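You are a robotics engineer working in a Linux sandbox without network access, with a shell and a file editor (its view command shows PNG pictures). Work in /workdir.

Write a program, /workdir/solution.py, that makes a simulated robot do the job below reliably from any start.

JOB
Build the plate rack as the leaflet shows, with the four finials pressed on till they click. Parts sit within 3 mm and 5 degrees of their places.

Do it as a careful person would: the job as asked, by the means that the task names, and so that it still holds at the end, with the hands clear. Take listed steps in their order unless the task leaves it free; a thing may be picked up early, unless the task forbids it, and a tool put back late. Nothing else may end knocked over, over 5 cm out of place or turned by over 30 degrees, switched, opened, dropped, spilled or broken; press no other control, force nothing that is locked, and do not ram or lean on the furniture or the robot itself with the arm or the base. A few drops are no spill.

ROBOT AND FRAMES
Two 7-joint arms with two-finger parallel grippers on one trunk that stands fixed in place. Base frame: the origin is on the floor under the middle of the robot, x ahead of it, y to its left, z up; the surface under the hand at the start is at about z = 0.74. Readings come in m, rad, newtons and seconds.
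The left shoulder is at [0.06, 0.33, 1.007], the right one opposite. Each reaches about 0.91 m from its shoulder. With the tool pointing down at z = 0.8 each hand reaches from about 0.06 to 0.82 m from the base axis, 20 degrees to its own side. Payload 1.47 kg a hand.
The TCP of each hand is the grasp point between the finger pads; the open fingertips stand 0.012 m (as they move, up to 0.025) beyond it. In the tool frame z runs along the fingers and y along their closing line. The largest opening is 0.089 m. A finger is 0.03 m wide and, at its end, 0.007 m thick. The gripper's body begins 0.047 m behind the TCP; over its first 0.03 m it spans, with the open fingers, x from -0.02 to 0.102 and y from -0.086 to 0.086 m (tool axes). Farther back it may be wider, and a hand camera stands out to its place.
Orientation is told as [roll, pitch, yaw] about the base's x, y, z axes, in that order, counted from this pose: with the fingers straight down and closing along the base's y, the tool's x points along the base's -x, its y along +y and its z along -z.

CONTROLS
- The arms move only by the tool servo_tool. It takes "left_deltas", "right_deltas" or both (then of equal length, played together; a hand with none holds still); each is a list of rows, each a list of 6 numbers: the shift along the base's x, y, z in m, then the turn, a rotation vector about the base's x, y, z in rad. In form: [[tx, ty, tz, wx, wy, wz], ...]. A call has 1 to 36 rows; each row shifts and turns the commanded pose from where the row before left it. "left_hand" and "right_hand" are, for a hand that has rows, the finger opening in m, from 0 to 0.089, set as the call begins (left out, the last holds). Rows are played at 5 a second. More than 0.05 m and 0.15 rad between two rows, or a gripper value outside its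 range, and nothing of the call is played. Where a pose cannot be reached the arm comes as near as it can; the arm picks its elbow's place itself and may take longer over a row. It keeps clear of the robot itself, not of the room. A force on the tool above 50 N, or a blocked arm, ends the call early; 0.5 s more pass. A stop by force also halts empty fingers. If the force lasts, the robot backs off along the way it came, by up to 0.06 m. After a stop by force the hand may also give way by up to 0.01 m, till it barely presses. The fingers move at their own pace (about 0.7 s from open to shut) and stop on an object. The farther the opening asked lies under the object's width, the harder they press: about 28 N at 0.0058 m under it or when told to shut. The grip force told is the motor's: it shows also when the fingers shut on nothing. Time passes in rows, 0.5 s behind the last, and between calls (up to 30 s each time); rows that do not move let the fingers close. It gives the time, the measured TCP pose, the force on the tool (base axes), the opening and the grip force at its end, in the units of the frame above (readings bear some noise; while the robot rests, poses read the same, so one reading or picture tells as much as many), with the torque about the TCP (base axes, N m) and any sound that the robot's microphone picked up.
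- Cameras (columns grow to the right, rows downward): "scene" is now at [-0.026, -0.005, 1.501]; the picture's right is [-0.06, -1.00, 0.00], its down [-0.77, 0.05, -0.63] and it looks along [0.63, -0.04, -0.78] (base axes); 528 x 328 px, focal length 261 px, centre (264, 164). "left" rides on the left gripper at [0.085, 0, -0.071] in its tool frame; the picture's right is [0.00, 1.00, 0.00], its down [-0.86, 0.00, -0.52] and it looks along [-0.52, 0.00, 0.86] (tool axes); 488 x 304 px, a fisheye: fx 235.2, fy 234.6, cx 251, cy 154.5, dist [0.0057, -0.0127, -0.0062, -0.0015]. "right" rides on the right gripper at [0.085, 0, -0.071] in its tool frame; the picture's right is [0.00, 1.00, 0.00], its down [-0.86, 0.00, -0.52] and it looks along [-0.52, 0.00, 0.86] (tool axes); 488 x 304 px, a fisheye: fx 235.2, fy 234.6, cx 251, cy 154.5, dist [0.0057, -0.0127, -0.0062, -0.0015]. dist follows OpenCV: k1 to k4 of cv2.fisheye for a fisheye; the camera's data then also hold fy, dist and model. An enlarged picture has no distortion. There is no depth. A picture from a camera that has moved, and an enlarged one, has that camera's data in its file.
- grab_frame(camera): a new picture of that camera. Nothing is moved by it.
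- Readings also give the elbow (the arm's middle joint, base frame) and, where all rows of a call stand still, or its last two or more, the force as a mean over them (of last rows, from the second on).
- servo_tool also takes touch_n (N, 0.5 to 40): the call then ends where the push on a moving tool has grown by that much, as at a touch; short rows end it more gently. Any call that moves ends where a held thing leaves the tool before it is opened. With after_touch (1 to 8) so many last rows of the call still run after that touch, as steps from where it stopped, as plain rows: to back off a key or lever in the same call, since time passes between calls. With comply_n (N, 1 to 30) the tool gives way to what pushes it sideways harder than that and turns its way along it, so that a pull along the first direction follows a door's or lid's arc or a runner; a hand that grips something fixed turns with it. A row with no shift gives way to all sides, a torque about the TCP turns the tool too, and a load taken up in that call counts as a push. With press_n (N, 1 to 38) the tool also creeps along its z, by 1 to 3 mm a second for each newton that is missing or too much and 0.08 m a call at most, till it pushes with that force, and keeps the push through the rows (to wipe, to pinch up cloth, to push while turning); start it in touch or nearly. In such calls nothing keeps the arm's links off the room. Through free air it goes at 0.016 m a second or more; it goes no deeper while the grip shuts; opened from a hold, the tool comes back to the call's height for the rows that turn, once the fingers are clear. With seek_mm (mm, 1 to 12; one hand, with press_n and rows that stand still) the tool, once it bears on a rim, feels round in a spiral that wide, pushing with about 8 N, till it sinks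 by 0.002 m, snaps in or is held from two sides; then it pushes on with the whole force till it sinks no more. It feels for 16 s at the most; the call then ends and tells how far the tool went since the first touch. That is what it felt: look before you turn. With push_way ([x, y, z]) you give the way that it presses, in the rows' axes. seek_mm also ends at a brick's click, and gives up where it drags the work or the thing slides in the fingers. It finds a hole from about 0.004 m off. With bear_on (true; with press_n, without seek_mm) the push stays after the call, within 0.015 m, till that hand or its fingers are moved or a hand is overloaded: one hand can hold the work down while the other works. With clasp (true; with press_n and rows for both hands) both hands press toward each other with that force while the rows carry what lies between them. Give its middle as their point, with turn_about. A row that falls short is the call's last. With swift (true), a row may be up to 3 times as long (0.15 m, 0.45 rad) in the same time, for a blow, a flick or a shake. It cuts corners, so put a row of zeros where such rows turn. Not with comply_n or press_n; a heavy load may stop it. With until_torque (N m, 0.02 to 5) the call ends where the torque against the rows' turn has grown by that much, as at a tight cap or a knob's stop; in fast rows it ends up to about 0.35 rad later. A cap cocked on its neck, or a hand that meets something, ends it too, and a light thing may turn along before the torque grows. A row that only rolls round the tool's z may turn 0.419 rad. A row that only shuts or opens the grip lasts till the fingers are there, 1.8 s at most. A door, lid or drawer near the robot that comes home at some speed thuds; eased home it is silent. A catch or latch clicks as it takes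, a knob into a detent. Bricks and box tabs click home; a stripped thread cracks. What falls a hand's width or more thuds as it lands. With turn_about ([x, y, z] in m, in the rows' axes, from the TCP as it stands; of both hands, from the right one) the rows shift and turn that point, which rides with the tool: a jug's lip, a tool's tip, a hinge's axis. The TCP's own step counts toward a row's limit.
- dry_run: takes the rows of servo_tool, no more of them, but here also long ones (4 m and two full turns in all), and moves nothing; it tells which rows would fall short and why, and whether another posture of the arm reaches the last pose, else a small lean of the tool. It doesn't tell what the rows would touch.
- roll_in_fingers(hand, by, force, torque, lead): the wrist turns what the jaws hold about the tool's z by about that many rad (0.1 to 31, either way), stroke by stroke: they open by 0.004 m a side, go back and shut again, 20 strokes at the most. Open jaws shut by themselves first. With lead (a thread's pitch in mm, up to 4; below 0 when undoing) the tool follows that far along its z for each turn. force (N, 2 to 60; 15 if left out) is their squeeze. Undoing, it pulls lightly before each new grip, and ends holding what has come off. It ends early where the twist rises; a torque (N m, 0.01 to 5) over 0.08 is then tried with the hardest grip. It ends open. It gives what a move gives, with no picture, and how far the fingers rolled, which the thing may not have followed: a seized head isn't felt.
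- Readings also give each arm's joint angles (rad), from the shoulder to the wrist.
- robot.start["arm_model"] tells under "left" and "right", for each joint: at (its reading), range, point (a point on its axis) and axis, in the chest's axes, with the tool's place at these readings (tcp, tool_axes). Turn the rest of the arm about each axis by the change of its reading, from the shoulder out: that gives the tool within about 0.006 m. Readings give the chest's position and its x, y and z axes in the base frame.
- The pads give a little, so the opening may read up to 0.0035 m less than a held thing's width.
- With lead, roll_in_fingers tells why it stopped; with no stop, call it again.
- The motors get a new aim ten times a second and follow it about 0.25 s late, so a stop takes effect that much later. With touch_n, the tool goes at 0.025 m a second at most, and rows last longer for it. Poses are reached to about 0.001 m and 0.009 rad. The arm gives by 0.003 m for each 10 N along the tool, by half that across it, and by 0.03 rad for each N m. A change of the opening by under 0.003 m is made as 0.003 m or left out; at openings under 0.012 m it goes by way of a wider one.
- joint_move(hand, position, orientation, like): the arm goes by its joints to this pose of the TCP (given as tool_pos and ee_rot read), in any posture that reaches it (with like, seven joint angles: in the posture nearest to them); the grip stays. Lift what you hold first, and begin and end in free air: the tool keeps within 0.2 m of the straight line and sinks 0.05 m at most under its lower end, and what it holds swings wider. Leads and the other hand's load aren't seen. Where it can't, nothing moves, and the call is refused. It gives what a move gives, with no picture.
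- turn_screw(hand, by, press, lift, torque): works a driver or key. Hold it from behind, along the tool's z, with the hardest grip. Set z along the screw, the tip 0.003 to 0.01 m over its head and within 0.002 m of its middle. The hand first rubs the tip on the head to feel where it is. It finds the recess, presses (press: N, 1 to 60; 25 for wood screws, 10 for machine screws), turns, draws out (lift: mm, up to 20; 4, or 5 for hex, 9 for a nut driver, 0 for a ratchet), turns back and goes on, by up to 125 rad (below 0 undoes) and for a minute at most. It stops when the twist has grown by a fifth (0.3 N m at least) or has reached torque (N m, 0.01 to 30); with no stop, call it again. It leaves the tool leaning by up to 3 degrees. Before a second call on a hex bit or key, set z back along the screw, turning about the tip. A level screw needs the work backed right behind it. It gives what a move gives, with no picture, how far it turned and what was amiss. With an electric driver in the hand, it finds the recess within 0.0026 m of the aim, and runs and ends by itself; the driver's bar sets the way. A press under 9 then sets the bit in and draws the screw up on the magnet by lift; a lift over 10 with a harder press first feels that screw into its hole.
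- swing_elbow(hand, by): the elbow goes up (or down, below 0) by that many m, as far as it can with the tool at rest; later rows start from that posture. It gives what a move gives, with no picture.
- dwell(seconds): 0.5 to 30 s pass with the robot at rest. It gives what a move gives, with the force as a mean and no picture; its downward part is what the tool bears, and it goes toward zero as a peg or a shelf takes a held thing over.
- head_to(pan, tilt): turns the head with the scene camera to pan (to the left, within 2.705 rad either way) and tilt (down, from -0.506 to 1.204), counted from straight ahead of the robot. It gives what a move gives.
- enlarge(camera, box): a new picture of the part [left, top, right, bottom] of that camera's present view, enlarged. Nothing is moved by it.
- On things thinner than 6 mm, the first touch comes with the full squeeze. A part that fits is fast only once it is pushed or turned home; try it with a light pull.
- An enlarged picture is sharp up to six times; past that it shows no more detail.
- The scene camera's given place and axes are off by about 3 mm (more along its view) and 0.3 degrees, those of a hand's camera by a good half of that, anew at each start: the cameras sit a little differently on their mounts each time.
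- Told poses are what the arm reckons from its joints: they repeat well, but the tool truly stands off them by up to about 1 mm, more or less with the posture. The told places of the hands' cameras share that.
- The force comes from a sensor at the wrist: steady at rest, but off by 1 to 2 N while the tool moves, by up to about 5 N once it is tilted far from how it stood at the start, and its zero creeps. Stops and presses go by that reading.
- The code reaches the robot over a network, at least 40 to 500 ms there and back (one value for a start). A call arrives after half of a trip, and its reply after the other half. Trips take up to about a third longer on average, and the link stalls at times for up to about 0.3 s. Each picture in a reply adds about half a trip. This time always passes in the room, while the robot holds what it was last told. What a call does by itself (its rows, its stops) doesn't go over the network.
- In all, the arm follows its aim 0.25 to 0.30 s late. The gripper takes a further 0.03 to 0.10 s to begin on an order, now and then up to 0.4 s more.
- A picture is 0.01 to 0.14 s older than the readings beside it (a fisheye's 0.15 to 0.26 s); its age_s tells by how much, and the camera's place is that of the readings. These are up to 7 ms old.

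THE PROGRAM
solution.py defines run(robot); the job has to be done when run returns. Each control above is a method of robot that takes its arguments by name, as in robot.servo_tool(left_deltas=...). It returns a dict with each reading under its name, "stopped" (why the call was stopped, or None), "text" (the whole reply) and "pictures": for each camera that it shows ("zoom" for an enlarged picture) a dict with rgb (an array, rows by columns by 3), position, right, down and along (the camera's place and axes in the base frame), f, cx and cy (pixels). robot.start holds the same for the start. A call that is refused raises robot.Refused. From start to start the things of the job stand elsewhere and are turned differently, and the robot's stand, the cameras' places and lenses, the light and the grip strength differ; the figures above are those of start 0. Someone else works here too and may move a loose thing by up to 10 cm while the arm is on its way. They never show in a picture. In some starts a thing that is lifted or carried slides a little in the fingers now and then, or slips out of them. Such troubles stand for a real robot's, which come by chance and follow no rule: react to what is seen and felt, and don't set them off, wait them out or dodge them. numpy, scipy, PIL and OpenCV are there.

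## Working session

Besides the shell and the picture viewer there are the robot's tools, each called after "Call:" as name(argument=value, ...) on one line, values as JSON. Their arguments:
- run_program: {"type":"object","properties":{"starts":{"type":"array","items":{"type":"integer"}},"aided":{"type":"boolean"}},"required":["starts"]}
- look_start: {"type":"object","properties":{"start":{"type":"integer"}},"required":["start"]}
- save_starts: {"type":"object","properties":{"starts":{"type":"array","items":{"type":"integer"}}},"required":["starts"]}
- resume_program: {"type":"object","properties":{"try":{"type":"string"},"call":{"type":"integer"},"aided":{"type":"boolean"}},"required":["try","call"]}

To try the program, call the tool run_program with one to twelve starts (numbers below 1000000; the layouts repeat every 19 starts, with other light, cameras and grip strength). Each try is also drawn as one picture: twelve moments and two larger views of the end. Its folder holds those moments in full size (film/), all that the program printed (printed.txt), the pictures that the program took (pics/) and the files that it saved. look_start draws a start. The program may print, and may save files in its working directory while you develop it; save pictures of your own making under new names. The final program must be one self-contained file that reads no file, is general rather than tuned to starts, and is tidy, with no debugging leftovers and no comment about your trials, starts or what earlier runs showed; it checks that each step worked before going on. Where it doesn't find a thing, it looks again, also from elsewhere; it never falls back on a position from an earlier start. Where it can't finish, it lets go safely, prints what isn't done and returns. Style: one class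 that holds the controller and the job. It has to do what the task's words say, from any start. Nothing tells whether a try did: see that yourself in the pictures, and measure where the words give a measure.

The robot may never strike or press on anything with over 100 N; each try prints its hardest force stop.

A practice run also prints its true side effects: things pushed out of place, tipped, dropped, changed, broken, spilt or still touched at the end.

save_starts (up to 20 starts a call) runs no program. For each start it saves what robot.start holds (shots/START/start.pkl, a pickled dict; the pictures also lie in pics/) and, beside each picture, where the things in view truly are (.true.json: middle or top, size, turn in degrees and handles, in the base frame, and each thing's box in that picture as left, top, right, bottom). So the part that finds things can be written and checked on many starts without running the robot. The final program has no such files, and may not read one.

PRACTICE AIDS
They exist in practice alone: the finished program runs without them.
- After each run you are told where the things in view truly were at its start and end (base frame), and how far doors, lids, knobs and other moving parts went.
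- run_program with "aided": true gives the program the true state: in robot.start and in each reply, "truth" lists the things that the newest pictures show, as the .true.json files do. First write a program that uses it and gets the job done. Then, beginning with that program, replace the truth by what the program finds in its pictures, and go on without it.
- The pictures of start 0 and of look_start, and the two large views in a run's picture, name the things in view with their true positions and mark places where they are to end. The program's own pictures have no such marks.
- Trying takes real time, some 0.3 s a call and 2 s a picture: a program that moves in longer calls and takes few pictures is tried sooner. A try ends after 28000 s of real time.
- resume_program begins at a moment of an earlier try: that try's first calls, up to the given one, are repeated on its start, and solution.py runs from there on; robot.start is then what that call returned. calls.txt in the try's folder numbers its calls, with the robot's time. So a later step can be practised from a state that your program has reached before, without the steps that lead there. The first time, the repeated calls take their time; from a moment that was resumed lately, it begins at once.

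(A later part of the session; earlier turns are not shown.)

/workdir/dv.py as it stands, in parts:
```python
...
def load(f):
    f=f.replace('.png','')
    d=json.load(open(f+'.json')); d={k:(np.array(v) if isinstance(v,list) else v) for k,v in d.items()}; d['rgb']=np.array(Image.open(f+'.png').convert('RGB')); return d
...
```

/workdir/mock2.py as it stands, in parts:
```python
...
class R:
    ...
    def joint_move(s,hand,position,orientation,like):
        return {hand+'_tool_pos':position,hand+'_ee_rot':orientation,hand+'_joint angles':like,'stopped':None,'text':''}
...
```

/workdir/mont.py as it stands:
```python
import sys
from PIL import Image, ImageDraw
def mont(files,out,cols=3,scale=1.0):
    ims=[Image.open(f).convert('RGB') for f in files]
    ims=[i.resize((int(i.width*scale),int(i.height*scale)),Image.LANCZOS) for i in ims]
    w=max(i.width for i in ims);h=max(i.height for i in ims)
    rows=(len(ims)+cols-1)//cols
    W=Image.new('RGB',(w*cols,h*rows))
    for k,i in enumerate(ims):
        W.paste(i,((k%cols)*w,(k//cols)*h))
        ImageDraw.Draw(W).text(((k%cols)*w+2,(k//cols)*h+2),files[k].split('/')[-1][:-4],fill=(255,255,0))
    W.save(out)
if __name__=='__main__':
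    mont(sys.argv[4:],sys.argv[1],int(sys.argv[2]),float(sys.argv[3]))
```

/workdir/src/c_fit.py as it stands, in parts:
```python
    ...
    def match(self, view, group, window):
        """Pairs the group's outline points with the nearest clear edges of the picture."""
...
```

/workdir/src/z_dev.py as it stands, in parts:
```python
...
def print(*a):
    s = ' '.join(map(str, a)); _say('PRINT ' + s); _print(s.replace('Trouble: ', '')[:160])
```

```bash
cd /workdir; cat runs/02[12]*/trace.txt runs/019*/trace.txt | grep -E "#[0-9]+ [lr] n[0-9]+  \[0\.2[45][0-9]+ -?0\.5[56][0-9]+ 1\.0[45]" | sed -E 's/.* ([lr]) n.*j\[(.*)\].*/\1 \2/' | awk -F'[ ,]+' '{if ($4>0.9||$4<-0.9) print}' | sort | uniq -c | sort -k2,2 -k5,5n | head -50; cat kin.py | head -40
```

```text
      1       #1003 r n25  [0.2501 -0.5613 1.0500 h-28.6 t0.1] F[ 0.6  0.3 -0.3] o0.0888  
      1       #1006 l n14  [0.2488 0.5593 1.0508 h28.4 t0.2] F[-0.5  0.   0.3] o0.0888  
      1       #1007 l n3  [0.2504 0.5607 1.0501 h28.8 t0.3] F[-0.6  0.1  0. ] o0.0888  
      1       #101 r n25  [0.2498 -0.5609 1.0495 h-28.4 t0.3] F[ 0.  -0.3 -0.3] o0.0889  
      1       #1011 r n27  [0.2503 -0.5606 1.0500 h-28.7 t0.2] F[ 0.6  0.5 -0.1] o0.0888  
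      1       #1014 l n16  [0.2508 0.5600 1.0500 h28.7 t0.1] F[-0.6  0.   0.4] o0.0888  
      1       #1018 r n22  [0.2500 -0.5607 1.0502 h-28.8 t0.4] F[ 0.7  0.5 -0.1] o0.0888  
      1       #1021 l n19  [0.2499 0.5603 1.0501 h28.7 t0.3] F[-0.7 -0.2  0.6] o0.0888  
      1       #1025 r n27  [0.2502 -0.5607 1.0501 h-28.8 t0.1] F[ 0.7  0.3 -0.2] o0.0888  
      1       #1028 l n16  [0.2507 0.5598 1.0502 h28.6 t0.3] F[-0.6 -0.1  0.5] o0.0888  
      1       #1032 l n18  [0.2505 0.5604 1.0501 h28.8 t0.3] F[-0.8 -0.5  0.5] o0.0888  
      1       #1035 r n18  [0.2499 -0.5615 1.0497 h-28.7 t0.2] F[0.7 0.4 0.1] o0.0888  
      1       #104 l n16  [0.2505 0.5592 1.0507 h28.7 t0.2] F[ 0.1 -0.2 -0.1] o0.0889  
      1       #1040 r n26  [0.2484 -0.5600 1.0493 h-28.2 t0.3] F[0.5 0.3 0. ] o0.0888  
      1       #1041 r n3  [0.2502 -0.5598 1.0505 h-28.9 t0.3] F[ 0.6  0.3 -0.1] o0.0888  
      1       #1044 l n10  [0.2503 0.5601 1.0505 h28.7 t0.3] F[-0.5 -0.3  0.3] o0.0888  
      1       #1049 r n26  [0.2504 -0.5613 1.0501 h-28.7 t0.0] F[0.5 0.2 0. ] o0.0888  
      1       #1052 l n13  [0.2504 0.5597 1.0503 h28.6 t0.1] F[-0.8 -0.2  0. ] o0.0888  
      1       #1057 l n25  [0.2485 0.5605 1.0501 h28.6 t0.1] F[-0.8 -0.1  0.1] o0.0888  
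      1       #1060 r n10  [0.2502 -0.5608 1.0504 h-28.7 t0.3] F[0.9 0.1 0. ] o0.0888  
      1       #1065 l n21  [0.2508 0.5598 1.0498 h28.6 t0.2] F[-0.8 -0.5  0.4] o0.0888  
      1       #1068 r n21  [0.2500 -0.5615 1.0502 h-28.7 t0.2] F[0.8 0.1 0.2] o0.0888  
      1       #107 r n23  [0.2490 -0.5607 1.0500 h-28.1 t0.1] F[ 0.6  0.3 -0.1] o0.0884  
      1       #1074 l n26  [0.2494 0.5584 1.0509 h28.8 t0.1] F[-0.4 -0.3  0.3] o0.0888  
      1       #1075 l n3  [0.2504 0.5605 1.0505 h28.7 t0.1] F[-0.7 -0.6  0. ] o0.0888  
      1       #1078 r n16  [0.2502 -0.5614 1.0504 h-28.9 t0.2] F[0.8 0.  0.3] o0.0888  
      1       #108 l n18  [0.2507 0.5601 1.0497 h28.9 t0.2] F[-0.2 -0.3 -0.1] o0.0889  
      1       #1097 r n25  [0.2491 -0.5609 1.0492 h-28.6 t0.2] F[0.7 0.1 0.5] o0.0888  
      1       #110 l n17  [0.2498 0.5596 1.0509 h29.1 t0.0] F[-0.4  0.1  0. ] o0.0888  
      1       #1100 l n14  [0.2501 0.5604 1.0502 h28.6 t0.1] F[-0.7 -0.4  0.3] o0.0888  
      1       #1104 r n27  [0.2491 -0.5606 1.0491 h-28.6 t0.3] F[0.9 0.1 0.5] o0.0888  
      1       #1107 l n16  [0.2502 0.5602 1.0501 h28.6 t0.0] F[-0.5 -0.6  0.3] o0.0888  
      1       #111 r n18  [0.2498 -0.5609 1.0495 h-28.7 t0.3] F[ 0.3 -0.3 -0.3] o0.0889  
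      1       #1111 r n22  [0.2496 -0.5605 1.0487 h-28.4 t0.3] F[0.6 0.1 0.5] o0.0888  
      1       #1114 l n19  [0.2498 0.5602 1.0501 h28.9 t0.2] F[-0.4 -0.5  0.1] o0.0888  
      1       #1116 l n24  [0.2485 0.5612 1.0493 h28.5 t0.3] F[ 0.5 -0.6  0.2] o0.0888  
      1       #1117 l n3  [0.2507 0.5598 1.0505 h28.4 t0.2] F[ 0.  -0.6  0.3] o0.0888  
      1       #1118 r n27  [0.2493 -0.5607 1.0493 h-28.6 t0.3] F[0.8 0.1 0.3] o0.0888  
      1       #1121 l n17  [0.2499 0.5601 1.0502 h28.5 t0.3] F[-0.5 -0.4  0. ] o0.0888  
      1       #1121 r n19  [0.2489 -0.5610 1.0485 h-28.4 t0.1] F[ 1.1 -0.3 -0.2] o0.0888  
      1       #1122 r n3  [0.2502 -0.5600 1.0510 h-28.8 t0.1] F[ 1.  -0.7 -0.2] o0.0888  
      1       #1125 l n18  [0.2499 0.5610 1.0501 h28.6 t0.1] F[-0.5 -0.9  0.2] o0.0888  
      1       #1126 l n24  [0.2504 0.5602 1.0504 h28.8 t0.2] F[ 0.4 -0.2  0.1] o0.0888  
      1       #1128 r n18  [0.2499 -0.5607 1.0491 h-28.6 t0.2] F[0.9 0.1 0.3] o0.0888  
      1       #1133 r n26  [0.2486 -0.5598 1.0503 h-28.6 t0.3] F[0.9 0.1 0.5] o0.0888  
      1       #1136 l n10  [0.2497 0.5606 1.0506 h28.8 t0.2] F[-0.8 -0.6  0.2] o0.0888  
      1       #114 r n23  [0.2488 -0.5607 1.0498 h-28.2 t0.1] F[0.6 0.3 0. ] o0.0884  
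      1       #1140 r n26  [0.2485 -0.5599 1.0505 h-28.5 t0.1] F[0.8 0.  0.6] o0.0888  
      1       #1143 l n13  [0.2500 0.5607 1.0499 h28.7 t0.2] F[-0.8 -0.5  0.3] o0.0888  
      1       #1147 l n25  [0.2500 0.5608 1.0498 h28.7 t0.1] F[-1.  -0.8  0.2] o0.0888  
import numpy as np, pickle
from scipy.spatial.transform import Rotation as Rot
class Arm:
    def __init__(s,m,chest):
        s.at=np.array(m['at']);s.rng=np.array(m['range']);s.pt=np.array(m['point'])+chest;s.ax=np.array(m['axis']);s.ax/=np.linalg.norm(s.ax,axis=1)[:,None]
        s.tcp=np.array(m['tcp'])+chest; s.R=np.array(m['tool_axes']).T
    def fk(s,q):
        R=np.eye(3);t=np.zeros(3);P=[];A=[]
        for i in range(7):
            p=R@s.pt[i]+t;a=R@s.ax[i];P.append(p);A.append(a)
            Ri=Rot.from_rotvec(a*(q[i]-s.at[i])).as_matrix()
            R=Ri@R;t=Ri@(t-p)+p
        return R@s.tcp+t,R@s.R,np.array(P),np.array(A)
if __name__=='__main__':
    np.set_printoptions(precision=4,suppress=True)
    for k in (0,1):
      st=pickle.load(open(f'shots/{k}/start.pkl','rb'))
      for h in('left','right'):
        a=Arm(st['arm_model'][h],np.array([0,0,1.007]))
        p,R,P,A=a.fk(np.zeros(7));print(h,p,'\n',R,'\n',np.c_[P,A])
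```

```bash
cd /workdir; cat runs/02[12]*/trace.txt | grep -E "#[0-9]+ [lr] n[0-9]+  \[0\.2[45][0-9]+ -?0\.5[56][0-9]+ 1\.0[45]" | grep " j\[" | sed -E 's/.* ([lr]) n.*j\[(.*)\].*/\1 \2/' | awk -F'[ ,]+' '{if ($4>0.9||$4<-0.9) print}' | sort | uniq -c | sort -k2,2 -k5,5n | head -30 | tr '\n' ';'; python3 -c "
import pickle
st=pickle.load(open('shots/0/start.pkl','rb')); print(st['arm_model']['right']['range'])"
```

```text
      1 l 1.7, 0.7, -2.8, 2.3, 0.2;      1 l 1.7, 0.7, -2.7, 2.3, 0.3;      1 l 1.7, 0.7, -2.7, 2.4, 0.3;      1 l -2.7, 1.0, 2.4, 2.3, -0.6;      1 l -2.7, 1.1, 2.4, 2.3, -0.6;      1 l -2.8, 1.0, 2.4, 2.3, -0.6;      2 l -2.7, 1.1, 2.4, 2.3, -0.7;      1 r 1.7, 0.7, -2.8, 2.3, 0.2;      1 r 1.7, 0.7, -2.8, 2.4, 0.2;      1 r -2.6, 1.2, 2.4, 2.3, -0.8;      1 r -2.8, 1.0, 2.4, 2.3, -0.6;      1 r -2.8, 1.1, 2.4, 2.3, -0.6;      2 r -2.5, 1.3, 2.4, 2.3, -0.8;      3 r -2.6, 1.1, 2.4, 2.3, -0.7;      4 r -2.6, 1.2, 2.4, 2.3, -0.7;      5 r -2.5, 1.2, 2.4, 2.3, -0.8;      7 r -2.7, 1.1, 2.4, 2.3, -0.6;     12 r -2.7, 1.1, 2.4, 2.3, -0.7;[[-3.05433, 3.05433], [-2.02458, 2.05949], [-3.05433, 3.05433], [-0.05236, 3.15905], [-3.05433, 3.05433], [-1.65806, 3.10669], [-3.05433, 3.05433]]
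```

```bash
cd /workdir; ls runs/022_start64/st13*.pkl | tail -4; python3 - <<'E'
import pickle,glob
for f in sorted(glob.glob('runs/022_start64/st13[23]*.pkl'))[:2]:
    d=pickle.load(open(f,'rb')); print(f,d['now']['right_joint angles'],d['now']['right_elbow'])
E
cat > solution.py <<'E'
import numpy as np
from scipy.spatial.transform import Rotation as R
REST=[-0.9,-0.6,0.0,2.35,0.0,1.4,-0.4]
def run(robot):
    def ori(h):
        M=R.from_rotvec([0,0,h]).as_matrix()@np.diag([1.,-1,-1])@np.diag([-1.,1,-1])
        return R.from_matrix(M).as_euler('xyz').tolist()
    def jm(p,like,tag):
        try:
            r=robot.joint_move(hand='right',position=p,orientation=ori(-0.5),like=like)
            print(tag,'ok',np.round(r['right_joint angles'],1).tolist()); return True
        except robot.Refused as e:
            print(tag,'REFUSED'); return False
    p=[0.25,-0.56,1.05]
    jm(p,REST,'rest')
    jm(p,[-2.7,1.0,2.4,2.3,-0.6,1.4,-0.4],'wind')
    for by in (-0.04,-0.04,-0.04):
        r=robot.swing_elbow(hand='right',by=by); print('swing',np.round(r['right_joint angles'],1).tolist(),r['right_elbow'])
        if r['right_joint angles'][1]>1.25: break
    if jm(p,REST,'same'): return
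    r=robot.swing_elbow(hand='right',by=0.15); print('swing',np.round(r['right_joint angles'],1).tolist(),r['right_elbow'])
    if jm(p,REST,'swung'): return
    jm([0.35,-0.56,1.15],REST,'other')
E
```

```text
runs/022_start64/st1321.pkl
runs/022_start64/st1324.pkl
runs/022_start64/st1327.pkl
runs/022_start64/st134.pkl
runs/022_start64/st1321.pkl [-2.531, 1.23, 2.363, 2.265, -0.766, 1.88, 0.513] [-0.1351, -0.512, 1.1398]
runs/022_start64/st1324.pkl [-2.532, 1.234, 2.37, 2.271, -0.77, 1.881, 0.515] [-0.1361, -0.5111, 1.139]
```

Call:
run_program(starts=[64], aided=true)

```text
start 64: the program ran to its end; ended at 13 s after 4 calls; force stops 0; side effects: none; picture: runs/023_start64/film.png
truly, at the start (base frame, m): plate rack base middle [0.6, 0.065, 0.751], turned 94.0 degrees; corner post middle [0.603, 0.469, 0.818], turned -90.0 degrees; corner post middle [0.603, 0.423, 0.818], turned -90.0 degrees; corner post middle [0.603, 0.377, 0.818], turned -90.0 degrees; corner post middle [0.603, 0.331, 0.818], turned -90.0 degrees; dowel middle [0.555, 0.469, 0.804], turned -90.0 degrees; dowel middle [0.555, 0.423, 0.804], turned -90.0 degrees; dowel middle [0.555, 0.377, 0.804], turned -90.0 degrees; dowel middle [0.555, 0.331, 0.804], turned -90.0 degrees; dowel middle [0.507, 0.469, 0.804], turned -90.0 degrees; dowel middle [0.507, 0.423, 0.804], turned -90.0 degrees; dowel middle [0.507, 0.377, 0.804], turned -90.0 degrees; dowel middle [0.507, 0.331, 0.804], turned -90.0 degrees; drilled top rail middle [0.615, -0.123, 0.76], turned 0.0 degrees; walnut cap strip middle [0.612, -0.242, 0.756], turned 2.0 degrees; drilled top rail middle [0.615, -0.181, 0.76], turned 0.0 degrees
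truly, at the end (base frame, m): plate rack base middle [0.6, 0.065, 0.751], turned 94.0 degrees; corner post middle [0.603, 0.469, 0.818], turned -90.0 degrees; corner post middle [0.603, 0.423, 0.818], turned -90.0 degrees; corner post middle [0.603, 0.377, 0.818], turned -90.0 degrees; corner post middle [0.603, 0.331, 0.818], turned -90.0 degrees; dowel middle [0.555, 0.469, 0.804], turned -90.0 degrees; dowel middle [0.555, 0.423, 0.804], turned -90.0 degrees; dowel middle [0.555, 0.377, 0.804], turned -90.0 degrees; dowel middle [0.555, 0.331, 0.804], turned -90.0 degrees; dowel middle [0.507, 0.469, 0.804], turned -90.0 degrees; dowel middle [0.507, 0.423, 0.804], turned -90.0 degrees; dowel middle [0.507, 0.377, 0.804], turned -90.0 degrees; dowel middle [0.507, 0.331, 0.804], turned -90.0 degrees; drilled top rail middle [0.615, -0.123, 0.76], turned 0.0 degrees; walnut cap strip middle [0.612, -0.242, 0.756], turned 2.0 degrees; drilled top rail middle [0.615, -0.181, 0.76], turned 0.0 degrees
rest ok [-0.9, -0.6, 0.0, 2.4, 0.0, 1.4, -0.4]
wind ok [-2.7, 1.1, 2.4, 2.3, -0.7, 1.7, 0.4]
swing [-2.5, 1.3, 2.4, 2.3, -0.8, 1.9, 0.5] [-0.1339, -0.5181, 1.133]
same ok [-0.9, -0.6, 0.0, 2.4, 0.0, 1.4, -0.4]
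```

```bash
cd /workdir; for r in 59 64; do n=$(grep -n "does not go down" runs/022_start$r/trace.txt | head -1 | cut -d: -f1); sed -n $((n-44)),$((n))p runs/022_start$r/trace.txt | sed -E "s/^ +/ /; s/0\.([0-9]{4})/.\1/g; s/ +/ /g; s/ j\[.*\]//; s/ o\.[0-9]+//; s/TRUTH/T/" | cut -c1-100; echo; done
```

```text
 #491 l n2 [.6688 -.0523 .9931 h-32.2 t20.6] F[-0.5 0. 8.9] o0.0 
 #492 l n2 [.6692 -.0534 .9924 h-32.1 t20.2] F[-0.7 0.2 12.3] o0.0 
 T dowel [ 0.666 -0.051 0.904] y-120 t1 [0.847, 0.962]
 #493 l n2 [.6695 -.0528 .9902 h-32.1 t19.8] F[-0.7 0.1 12.6] o0.0 
 T dowel [ 0.666 -0.051 0.9 ] y-120 t1 [0.843, 0.958]
 #494 l n3 [.6696 -.0526 .9859 h-32.2 t19.8] F[-0.8 -0.1 12.5] o0.0 
 T dowel [ 0.666 -0.051 0.891] y-120 t1 [0.834, 0.949]
 #495 l n5 [.6698 -.0530 .9772 h-32.0 t20.3] F[-1. -0.1 12.7] o0.0 
 T dowel [ 0.666 -0.051 0.88 ] y-120 t1 [0.822, 0.938]
 #496 l n6 [.6700 -.0527 .9658 h-32.0 t19.9] F[-0.8 0. 12.8] o0.0 
 T dowel [ 0.666 -0.051 0.868] y-121 t1 [0.81, 0.926]
 #497 l n6 [.6696 -.0523 .9539 h-32.4 t20.3] F[-0.8 0.5 12.7] o0.0 
 T dowel [ 0.666 -0.051 0.855] y-120 t2 [0.798, 0.913]
 #498 l n5 [.6687 -.0528 .9411 h-32.1 t19.9] F[-0.7 0.1 12.4] o0.0 
 T dowel [ 0.667 -0.052 0.843] y-120 t2 [0.785, 0.901]
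 #499 l n6 [.6697 -.0525 .9289 h-32.1 t19.9] F[-0.8 0.3 12.4] o0.0 
 T dowel [ 0.667 -0.052 0.832] y-120 t3 [0.774, 0.89]
 #500 l n6 [.6691 -.0529 .9178 h-32.1 t20.0] F[-0.3 0.5 12.6] o0.0 
 T dowel [ 0.667 -0.052 0.827] y-120 t3 [0.769, 0.885]
 #501 l n3 [.6701 -.0525 .9122 h-32.2 t20.0] F[-0.7 -0.4 12.5] o0.0 
 #502 l n4 [.6702 -.0525 .9123 h-32.2 t20.0] F[-0.7 -0.1 1.5] o0.0 
 #503 l n3 [.6700 -.0522 .9247 h-32.2 t20.0] F[-0.7 -0.1 -0.9] o0.0 
 tamp dowel@[.6657 -.0504 .7697 y83.1 l0.0] t=1041
 #504 l n4 [.6732 -.0550 .9165 h-32.3 t11.7] F[-0.6 -0.1 -0.6] o0.0 
 WORD stopped in row 4 (left hand): the force on the tool changed by as much as was asked; the comma
 #505 l n7 T3.0 [.6733 -.0551 .9116 h-32.3 t11.7] F[-0.8 -0.1 -0.1] o0.0 STOP 4 (lefttouch 
 #506 l n2 [.6726 -.0547 .9111 h-32.3 t11.6] F[-0.2 -0.9 3.3] o0.0 
 #507 l n2 [.6737 -.0552 .9111 h-31.8 t11.4] F[-1.2 0.7 6.9] o0.0 
 #508 l n2 [.6732 -.0553 .9111 h-32.1 t11.6] F[-0.6 -0.6 9.3] o0.0 
 #509 l n2 [.6726 -.0550 .9107 h-32.1 t11.7] F[-0.1 0. 12.5] o0.0 
 T dowel [ 0.667 -0.052 0.823] y-120 t2 [0.766, 0.881]
 #510 l n2 [.6733 -.0551 .9080 h-32.2 t11.7] F[-0.8 -0.8 12.6] o0.0 
 T dowel [ 0.668 -0.052 0.819] y-120 t3 [0.761, 0.877]
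 #511 l n3 [.6729 -.0555 .9035 h-32.1 t11.0] F[-0.4 -1.1 13.5] o0.0 
 #512 l n3 [.6729 -.0554 .9036 h-32.0 t11.9] F[-1.9 0.2 18.2] o0.0 
 #513 l n2 [.6728 -.0557 .9035 h-32.4 t11.5] F[-1.6 0.2 22.3] o0.0 
 #514 l n2 [.6729 -.0556 .9035 h-32.3 t11.5] F[-1.9 0.2 24.7] o0.0 
 #515 l n2 [.6727 -.0553 .9034 h-31.9 t11.5] F[-2.5 0.2 27.8] o0.0 
 #516 l n2 [.6723 -.0550 .9034 h-32.1 t11.6] F[-2.3 -0.2 30.6] o0.0 
 #517 l n2 [.6722 -.0548 .9034 h-32.1 t11.8] F[-2.6 -0.7 33.8] o0.0 
 #518 l n2 [.6725 -.0551 .9034 h-32.1 t11.8] F[-3.7 1.2 37.3] o0.0 
 #519 l n2 [.6720 -.0550 .9032 h-32.1 t11.5] F[-3.3 -0.4 40.3] o0.0 
 #520 l n10 [.6722 -.0550 .9036 h-32.3 t11.7] F[-0.9 0.3 2.2] o0.0 
 #521 l n3 [.6735 -.0552 .9150 h-32.2 t11.7] F[-0.6 0. -0.5] o0.0 
PRINT Trouble: the dowel does not go down.

 #300 l n3 [.6648 -.0126 .9156 h-29.5 t5.5] F[0.6 0.7 0.9] o0.0 
 #301 l n7 T3.0 [.6648 -.0121 .9102 h-29.4 t5.5] F[0.8 0.9 1. ] o0.0 STOP 4 (lefttouch 
 #302 l n2 [.6646 -.0126 .9101 h-29.4 t5.7] F[0.3 1.2 4.5] o0.0 
 #303 l n2 [.6652 -.0123 .9102 h-29.5 t5.8] F[0. 0.9 7.5] o0.0 
 #304 l n2 [.6649 -.0126 .9101 h-29.9 t6.0] F[-0.2 0.8 11.1] o0.0 
 #305 l n2 [.6652 -.0125 .9101 h-29.4 t6.0] F[-0.3 1.8 14.3] o0.0 
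 #306 l n2 [.6650 -.0125 .9099 h-29.5 t5.7] F[-0.1 0.6 16.6] o0.0 
 #307 l n2 [.6648 -.0126 .9099 h-29.5 t5.8] F[ 0.2 1.2 20.1] o0.0 
 #308 l n2 [.6649 -.0126 .9099 h-29.4 t6.0] F[-0.2 1.6 23.3] o0.0 
 #309 l n2 [.6655 -.0125 .9093 h-29.4 t6.1] F[-0.9 1. 25.8] o0.0 
 T dowel [ 0.658 -0.008 0.824] y-120 t4 [0.766, 0.882]
 #310 l n2 [.6646 -.0125 .9070 h-29.9 t5.5] F[ 0.6 0.5 25.9] o0.0 
 T dowel [ 0.659 -0.008 0.82 ] y-119 t4 [0.762, 0.878]
 #311 l n3 [.6643 -.0124 .9025 h-29.4 t5.9] F[ 0.4 0.7 26. ] o0.0 
 #312 l n3 [.6650 -.0126 .9020 h-29.4 t6.0] F[-1.6 2.1 31.7] o0.0 
 #313 l n2 [.6648 -.0126 .9020 h-29.4 t6.0] F[-1.2 1.3 34.5] o0.0 
 #314 l n2 [.6645 -.0127 .9019 h-29.6 t6.0] F[-0.8 0.3 37.4] o0.0 
 WORD stops so far: 1
 WORD stopped in row 2 (left hand): the arm was blocked; the commanded pose is now the measured one
 #315 l n2 [.6654 -.0127 .9022 h-29.6 t5.6] F[0.6 1.3 3.5] o0.0 STOP 2 (left hand): the arm was bloc
 #316 l n2 [.6647 -.0125 .9022 h-29.6 t5.8] F[0.3 0.2 5.6] o0.0 
 #317 l n2 [.6651 -.0126 .9022 h-29.6 t5.9] F[-0.2 2. 9.3] o0.0 
 #318 l n2 [.6652 -.0126 .9022 h-29.6 t6.1] F[-0.6 1. 12.4] o0.0 
 #319 l n2 [.6648 -.0126 .9021 h-29.3 t6.0] F[-0.3 0.5 15.2] o0.0 
 #320 l n2 [.6648 -.0127 .9020 h-29.3 t5.6] F[-0.5 1. 18.5] o0.0 
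 #321 l n2 [.6649 -.0127 .9021 h-29.6 t6.1] F[-0.8 1.3 21.7] o0.0 
 #322 l n2 [.6647 -.0127 .9020 h-29.5 t6.0] F[-0.9 0.6 24.3] o0.0 
 #323 l n2 [.6646 -.0129 .9020 h-29.6 t5.9] F[-0.7 1.1 27.9] o0.0 
 #324 l n2 [.6648 -.0127 .9019 h-29.5 t5.7] F[-1. 0.7 31.1] o0.0 
 #325 l n2 [.6649 -.0127 .9019 h-29.5 t5.8] F[-1.9 1.2 33.5] o0.0 
 #326 l n2 [.6647 -.0127 .9019 h-29.5 t6.0] F[-1.6 0.3 36.9] o0.0 
 #327 l n2 [.6645 -.0129 .9019 h-29.6 t5.9] F[-1.4 0.9 40. ] o0.0 
 #328 l n2 [.6655 -.0126 .9022 h-29.6 t5.7] F[0.6 1.6 3.8] o0.0 STOP 2 (left hand): the arm was bloc
 #329 l n2 [.6649 -.0127 .9022 h-29.6 t5.9] F[0.1 1.3 6.4] o0.0 
 #330 l n2 [.6649 -.0127 .9021 h-29.6 t5.8] F[0.2 0.6 9.3] o0.0 
 #331 l n2 [.6650 -.0127 .9021 h-29.6 t5.9] F[-0.2 1.1 12.6] o0.0 
 #332 l n2 [.6654 -.0127 .9021 h-29.2 t5.9] F[-0.5 0.8 15.5] o0.0 
 #333 l n2 [.6650 -.0128 .9020 h-29.6 t5.7] F[-0.3 0.3 18.7] o0.0 
 #334 l n2 [.6645 -.0128 .9020 h-29.6 t6.0] F[ 0.1 0.1 21.5] o0.0 
 #335 l n2 [.6647 -.0128 .9020 h-29.6 t6.0] F[-1. 0.8 24.9] o0.0 
 #336 l n2 [.6650 -.0126 .9019 h-29.4 t5.8] F[-0.9 0.1 27.5] o0.0 
 #337 l n2 [.6645 -.0127 .9020 h-29.4 t6.2] F[-1.2 0.8 30.9] o0.0 
 #338 l n7 [.6645 -.0128 .9022 h-29.4 t6.0] F[1. 0.6 3. ] o0.0 
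 #339 l n3 [.6648 -.0126 .9137 h-29.4 t6.0] F[0.7 0.4 0.6] o0.0 
PRINT Trouble: the dowel does not go down.
```

```bash
cd /workdir
grep -A2 "check_seat dowel" runs/022_start60/trace.txt | grep "fit ov" | sed -n '2p;4p;14p;16p' | cut -c1-100; python3 - <<'E'
import re,glob,collections
rows=[]
for f in sorted(glob.glob('/workdir/runs/02[12]_*/trace.txt')):
    L=open(f).read().split('\n'); cur=None
    for l in L:
        if re.match(r'\s*tamp dowel.* 0\.0220',l): cur={'a':[], 'b':[]}; st='a'; rows.append(cur); continue
        if cur is not None and re.match(r'\s*tamp dowel',l): st='b'; continue
        if 'check_seat' in l or 'PRINT' in l: cur=None
        m=re.match(r'\s*TRUTH dowel \[\s*(\S+)\s+(\S+)\s+([\d.]+)\s*\] y\S+ t(\d+)',l)
        if m and cur is not None:
            t=int(m[4]); cur[st].append((float(m[3]),min(t,180-t)))
C=collections.Counter()
for r in rows:
    if r['a'] and r['b']:
        C[(r['a'][0][1],r['a'][-1][1],r['b'][0][1])]+=1
print(len(rows)); print(sorted(C.items()))
E
```

```text
      fit ov038 dowel q0.80 n73 d[-0.   0.   0.  -0.4 -0.1  0. ]
      fit ov043 dowel q0.80 n72 d[ 0.  -0.   0.  -0.2 -0.   0. ]
      fit ov075 dowel q0.85 n70 d[ 0.  -0.  -0.  -0.5 -0.9  0. ]
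      fit ov080 dowel q0.76 n73 d[ 0.  -0.  -0.   0.5 -1.1  0. ]
120
[((0, 0, 0), 20), ((0, 0, 1), 11), ((0, 0, 2), 1), ((0, 1, 0), 8), ((0, 1, 1), 5), ((0, 1, 2), 1), ((0, 2, 0), 1), ((0, 2, 4), 1), ((0, 3, 1), 1), ((1, 0, 0), 10), ((1, 0, 1), 6), ((1, 0, 2), 1), ((1, 1, 0), 10), ((1, 1, 1), 17), ((1, 1, 2), 1), ((1, 2, 0), 2), ((1, 2, 1), 3), ((1, 2, 3), 1), ((1, 3, 1), 1), ((1, 3, 2), 1), ((1, 3, 3), 1), ((1, 4, 2), 1), ((2, 1, 0), 1), ((2, 3, 2), 2), ((2, 3, 3), 1), ((2, 4, 4), 1), ((3, 3, 1), 1), ((31, 64, 61), 1), ((56, 55, 61), 1)]
```

```bash
cd /workdir; python3 mont.py m.png 2 1 runs/022_start60/ov038.jpg runs/022_start60/ov043.jpg runs/022_start60/ov075.jpg runs/022_start60/ov080.jpg
```

```text
(no output)
```

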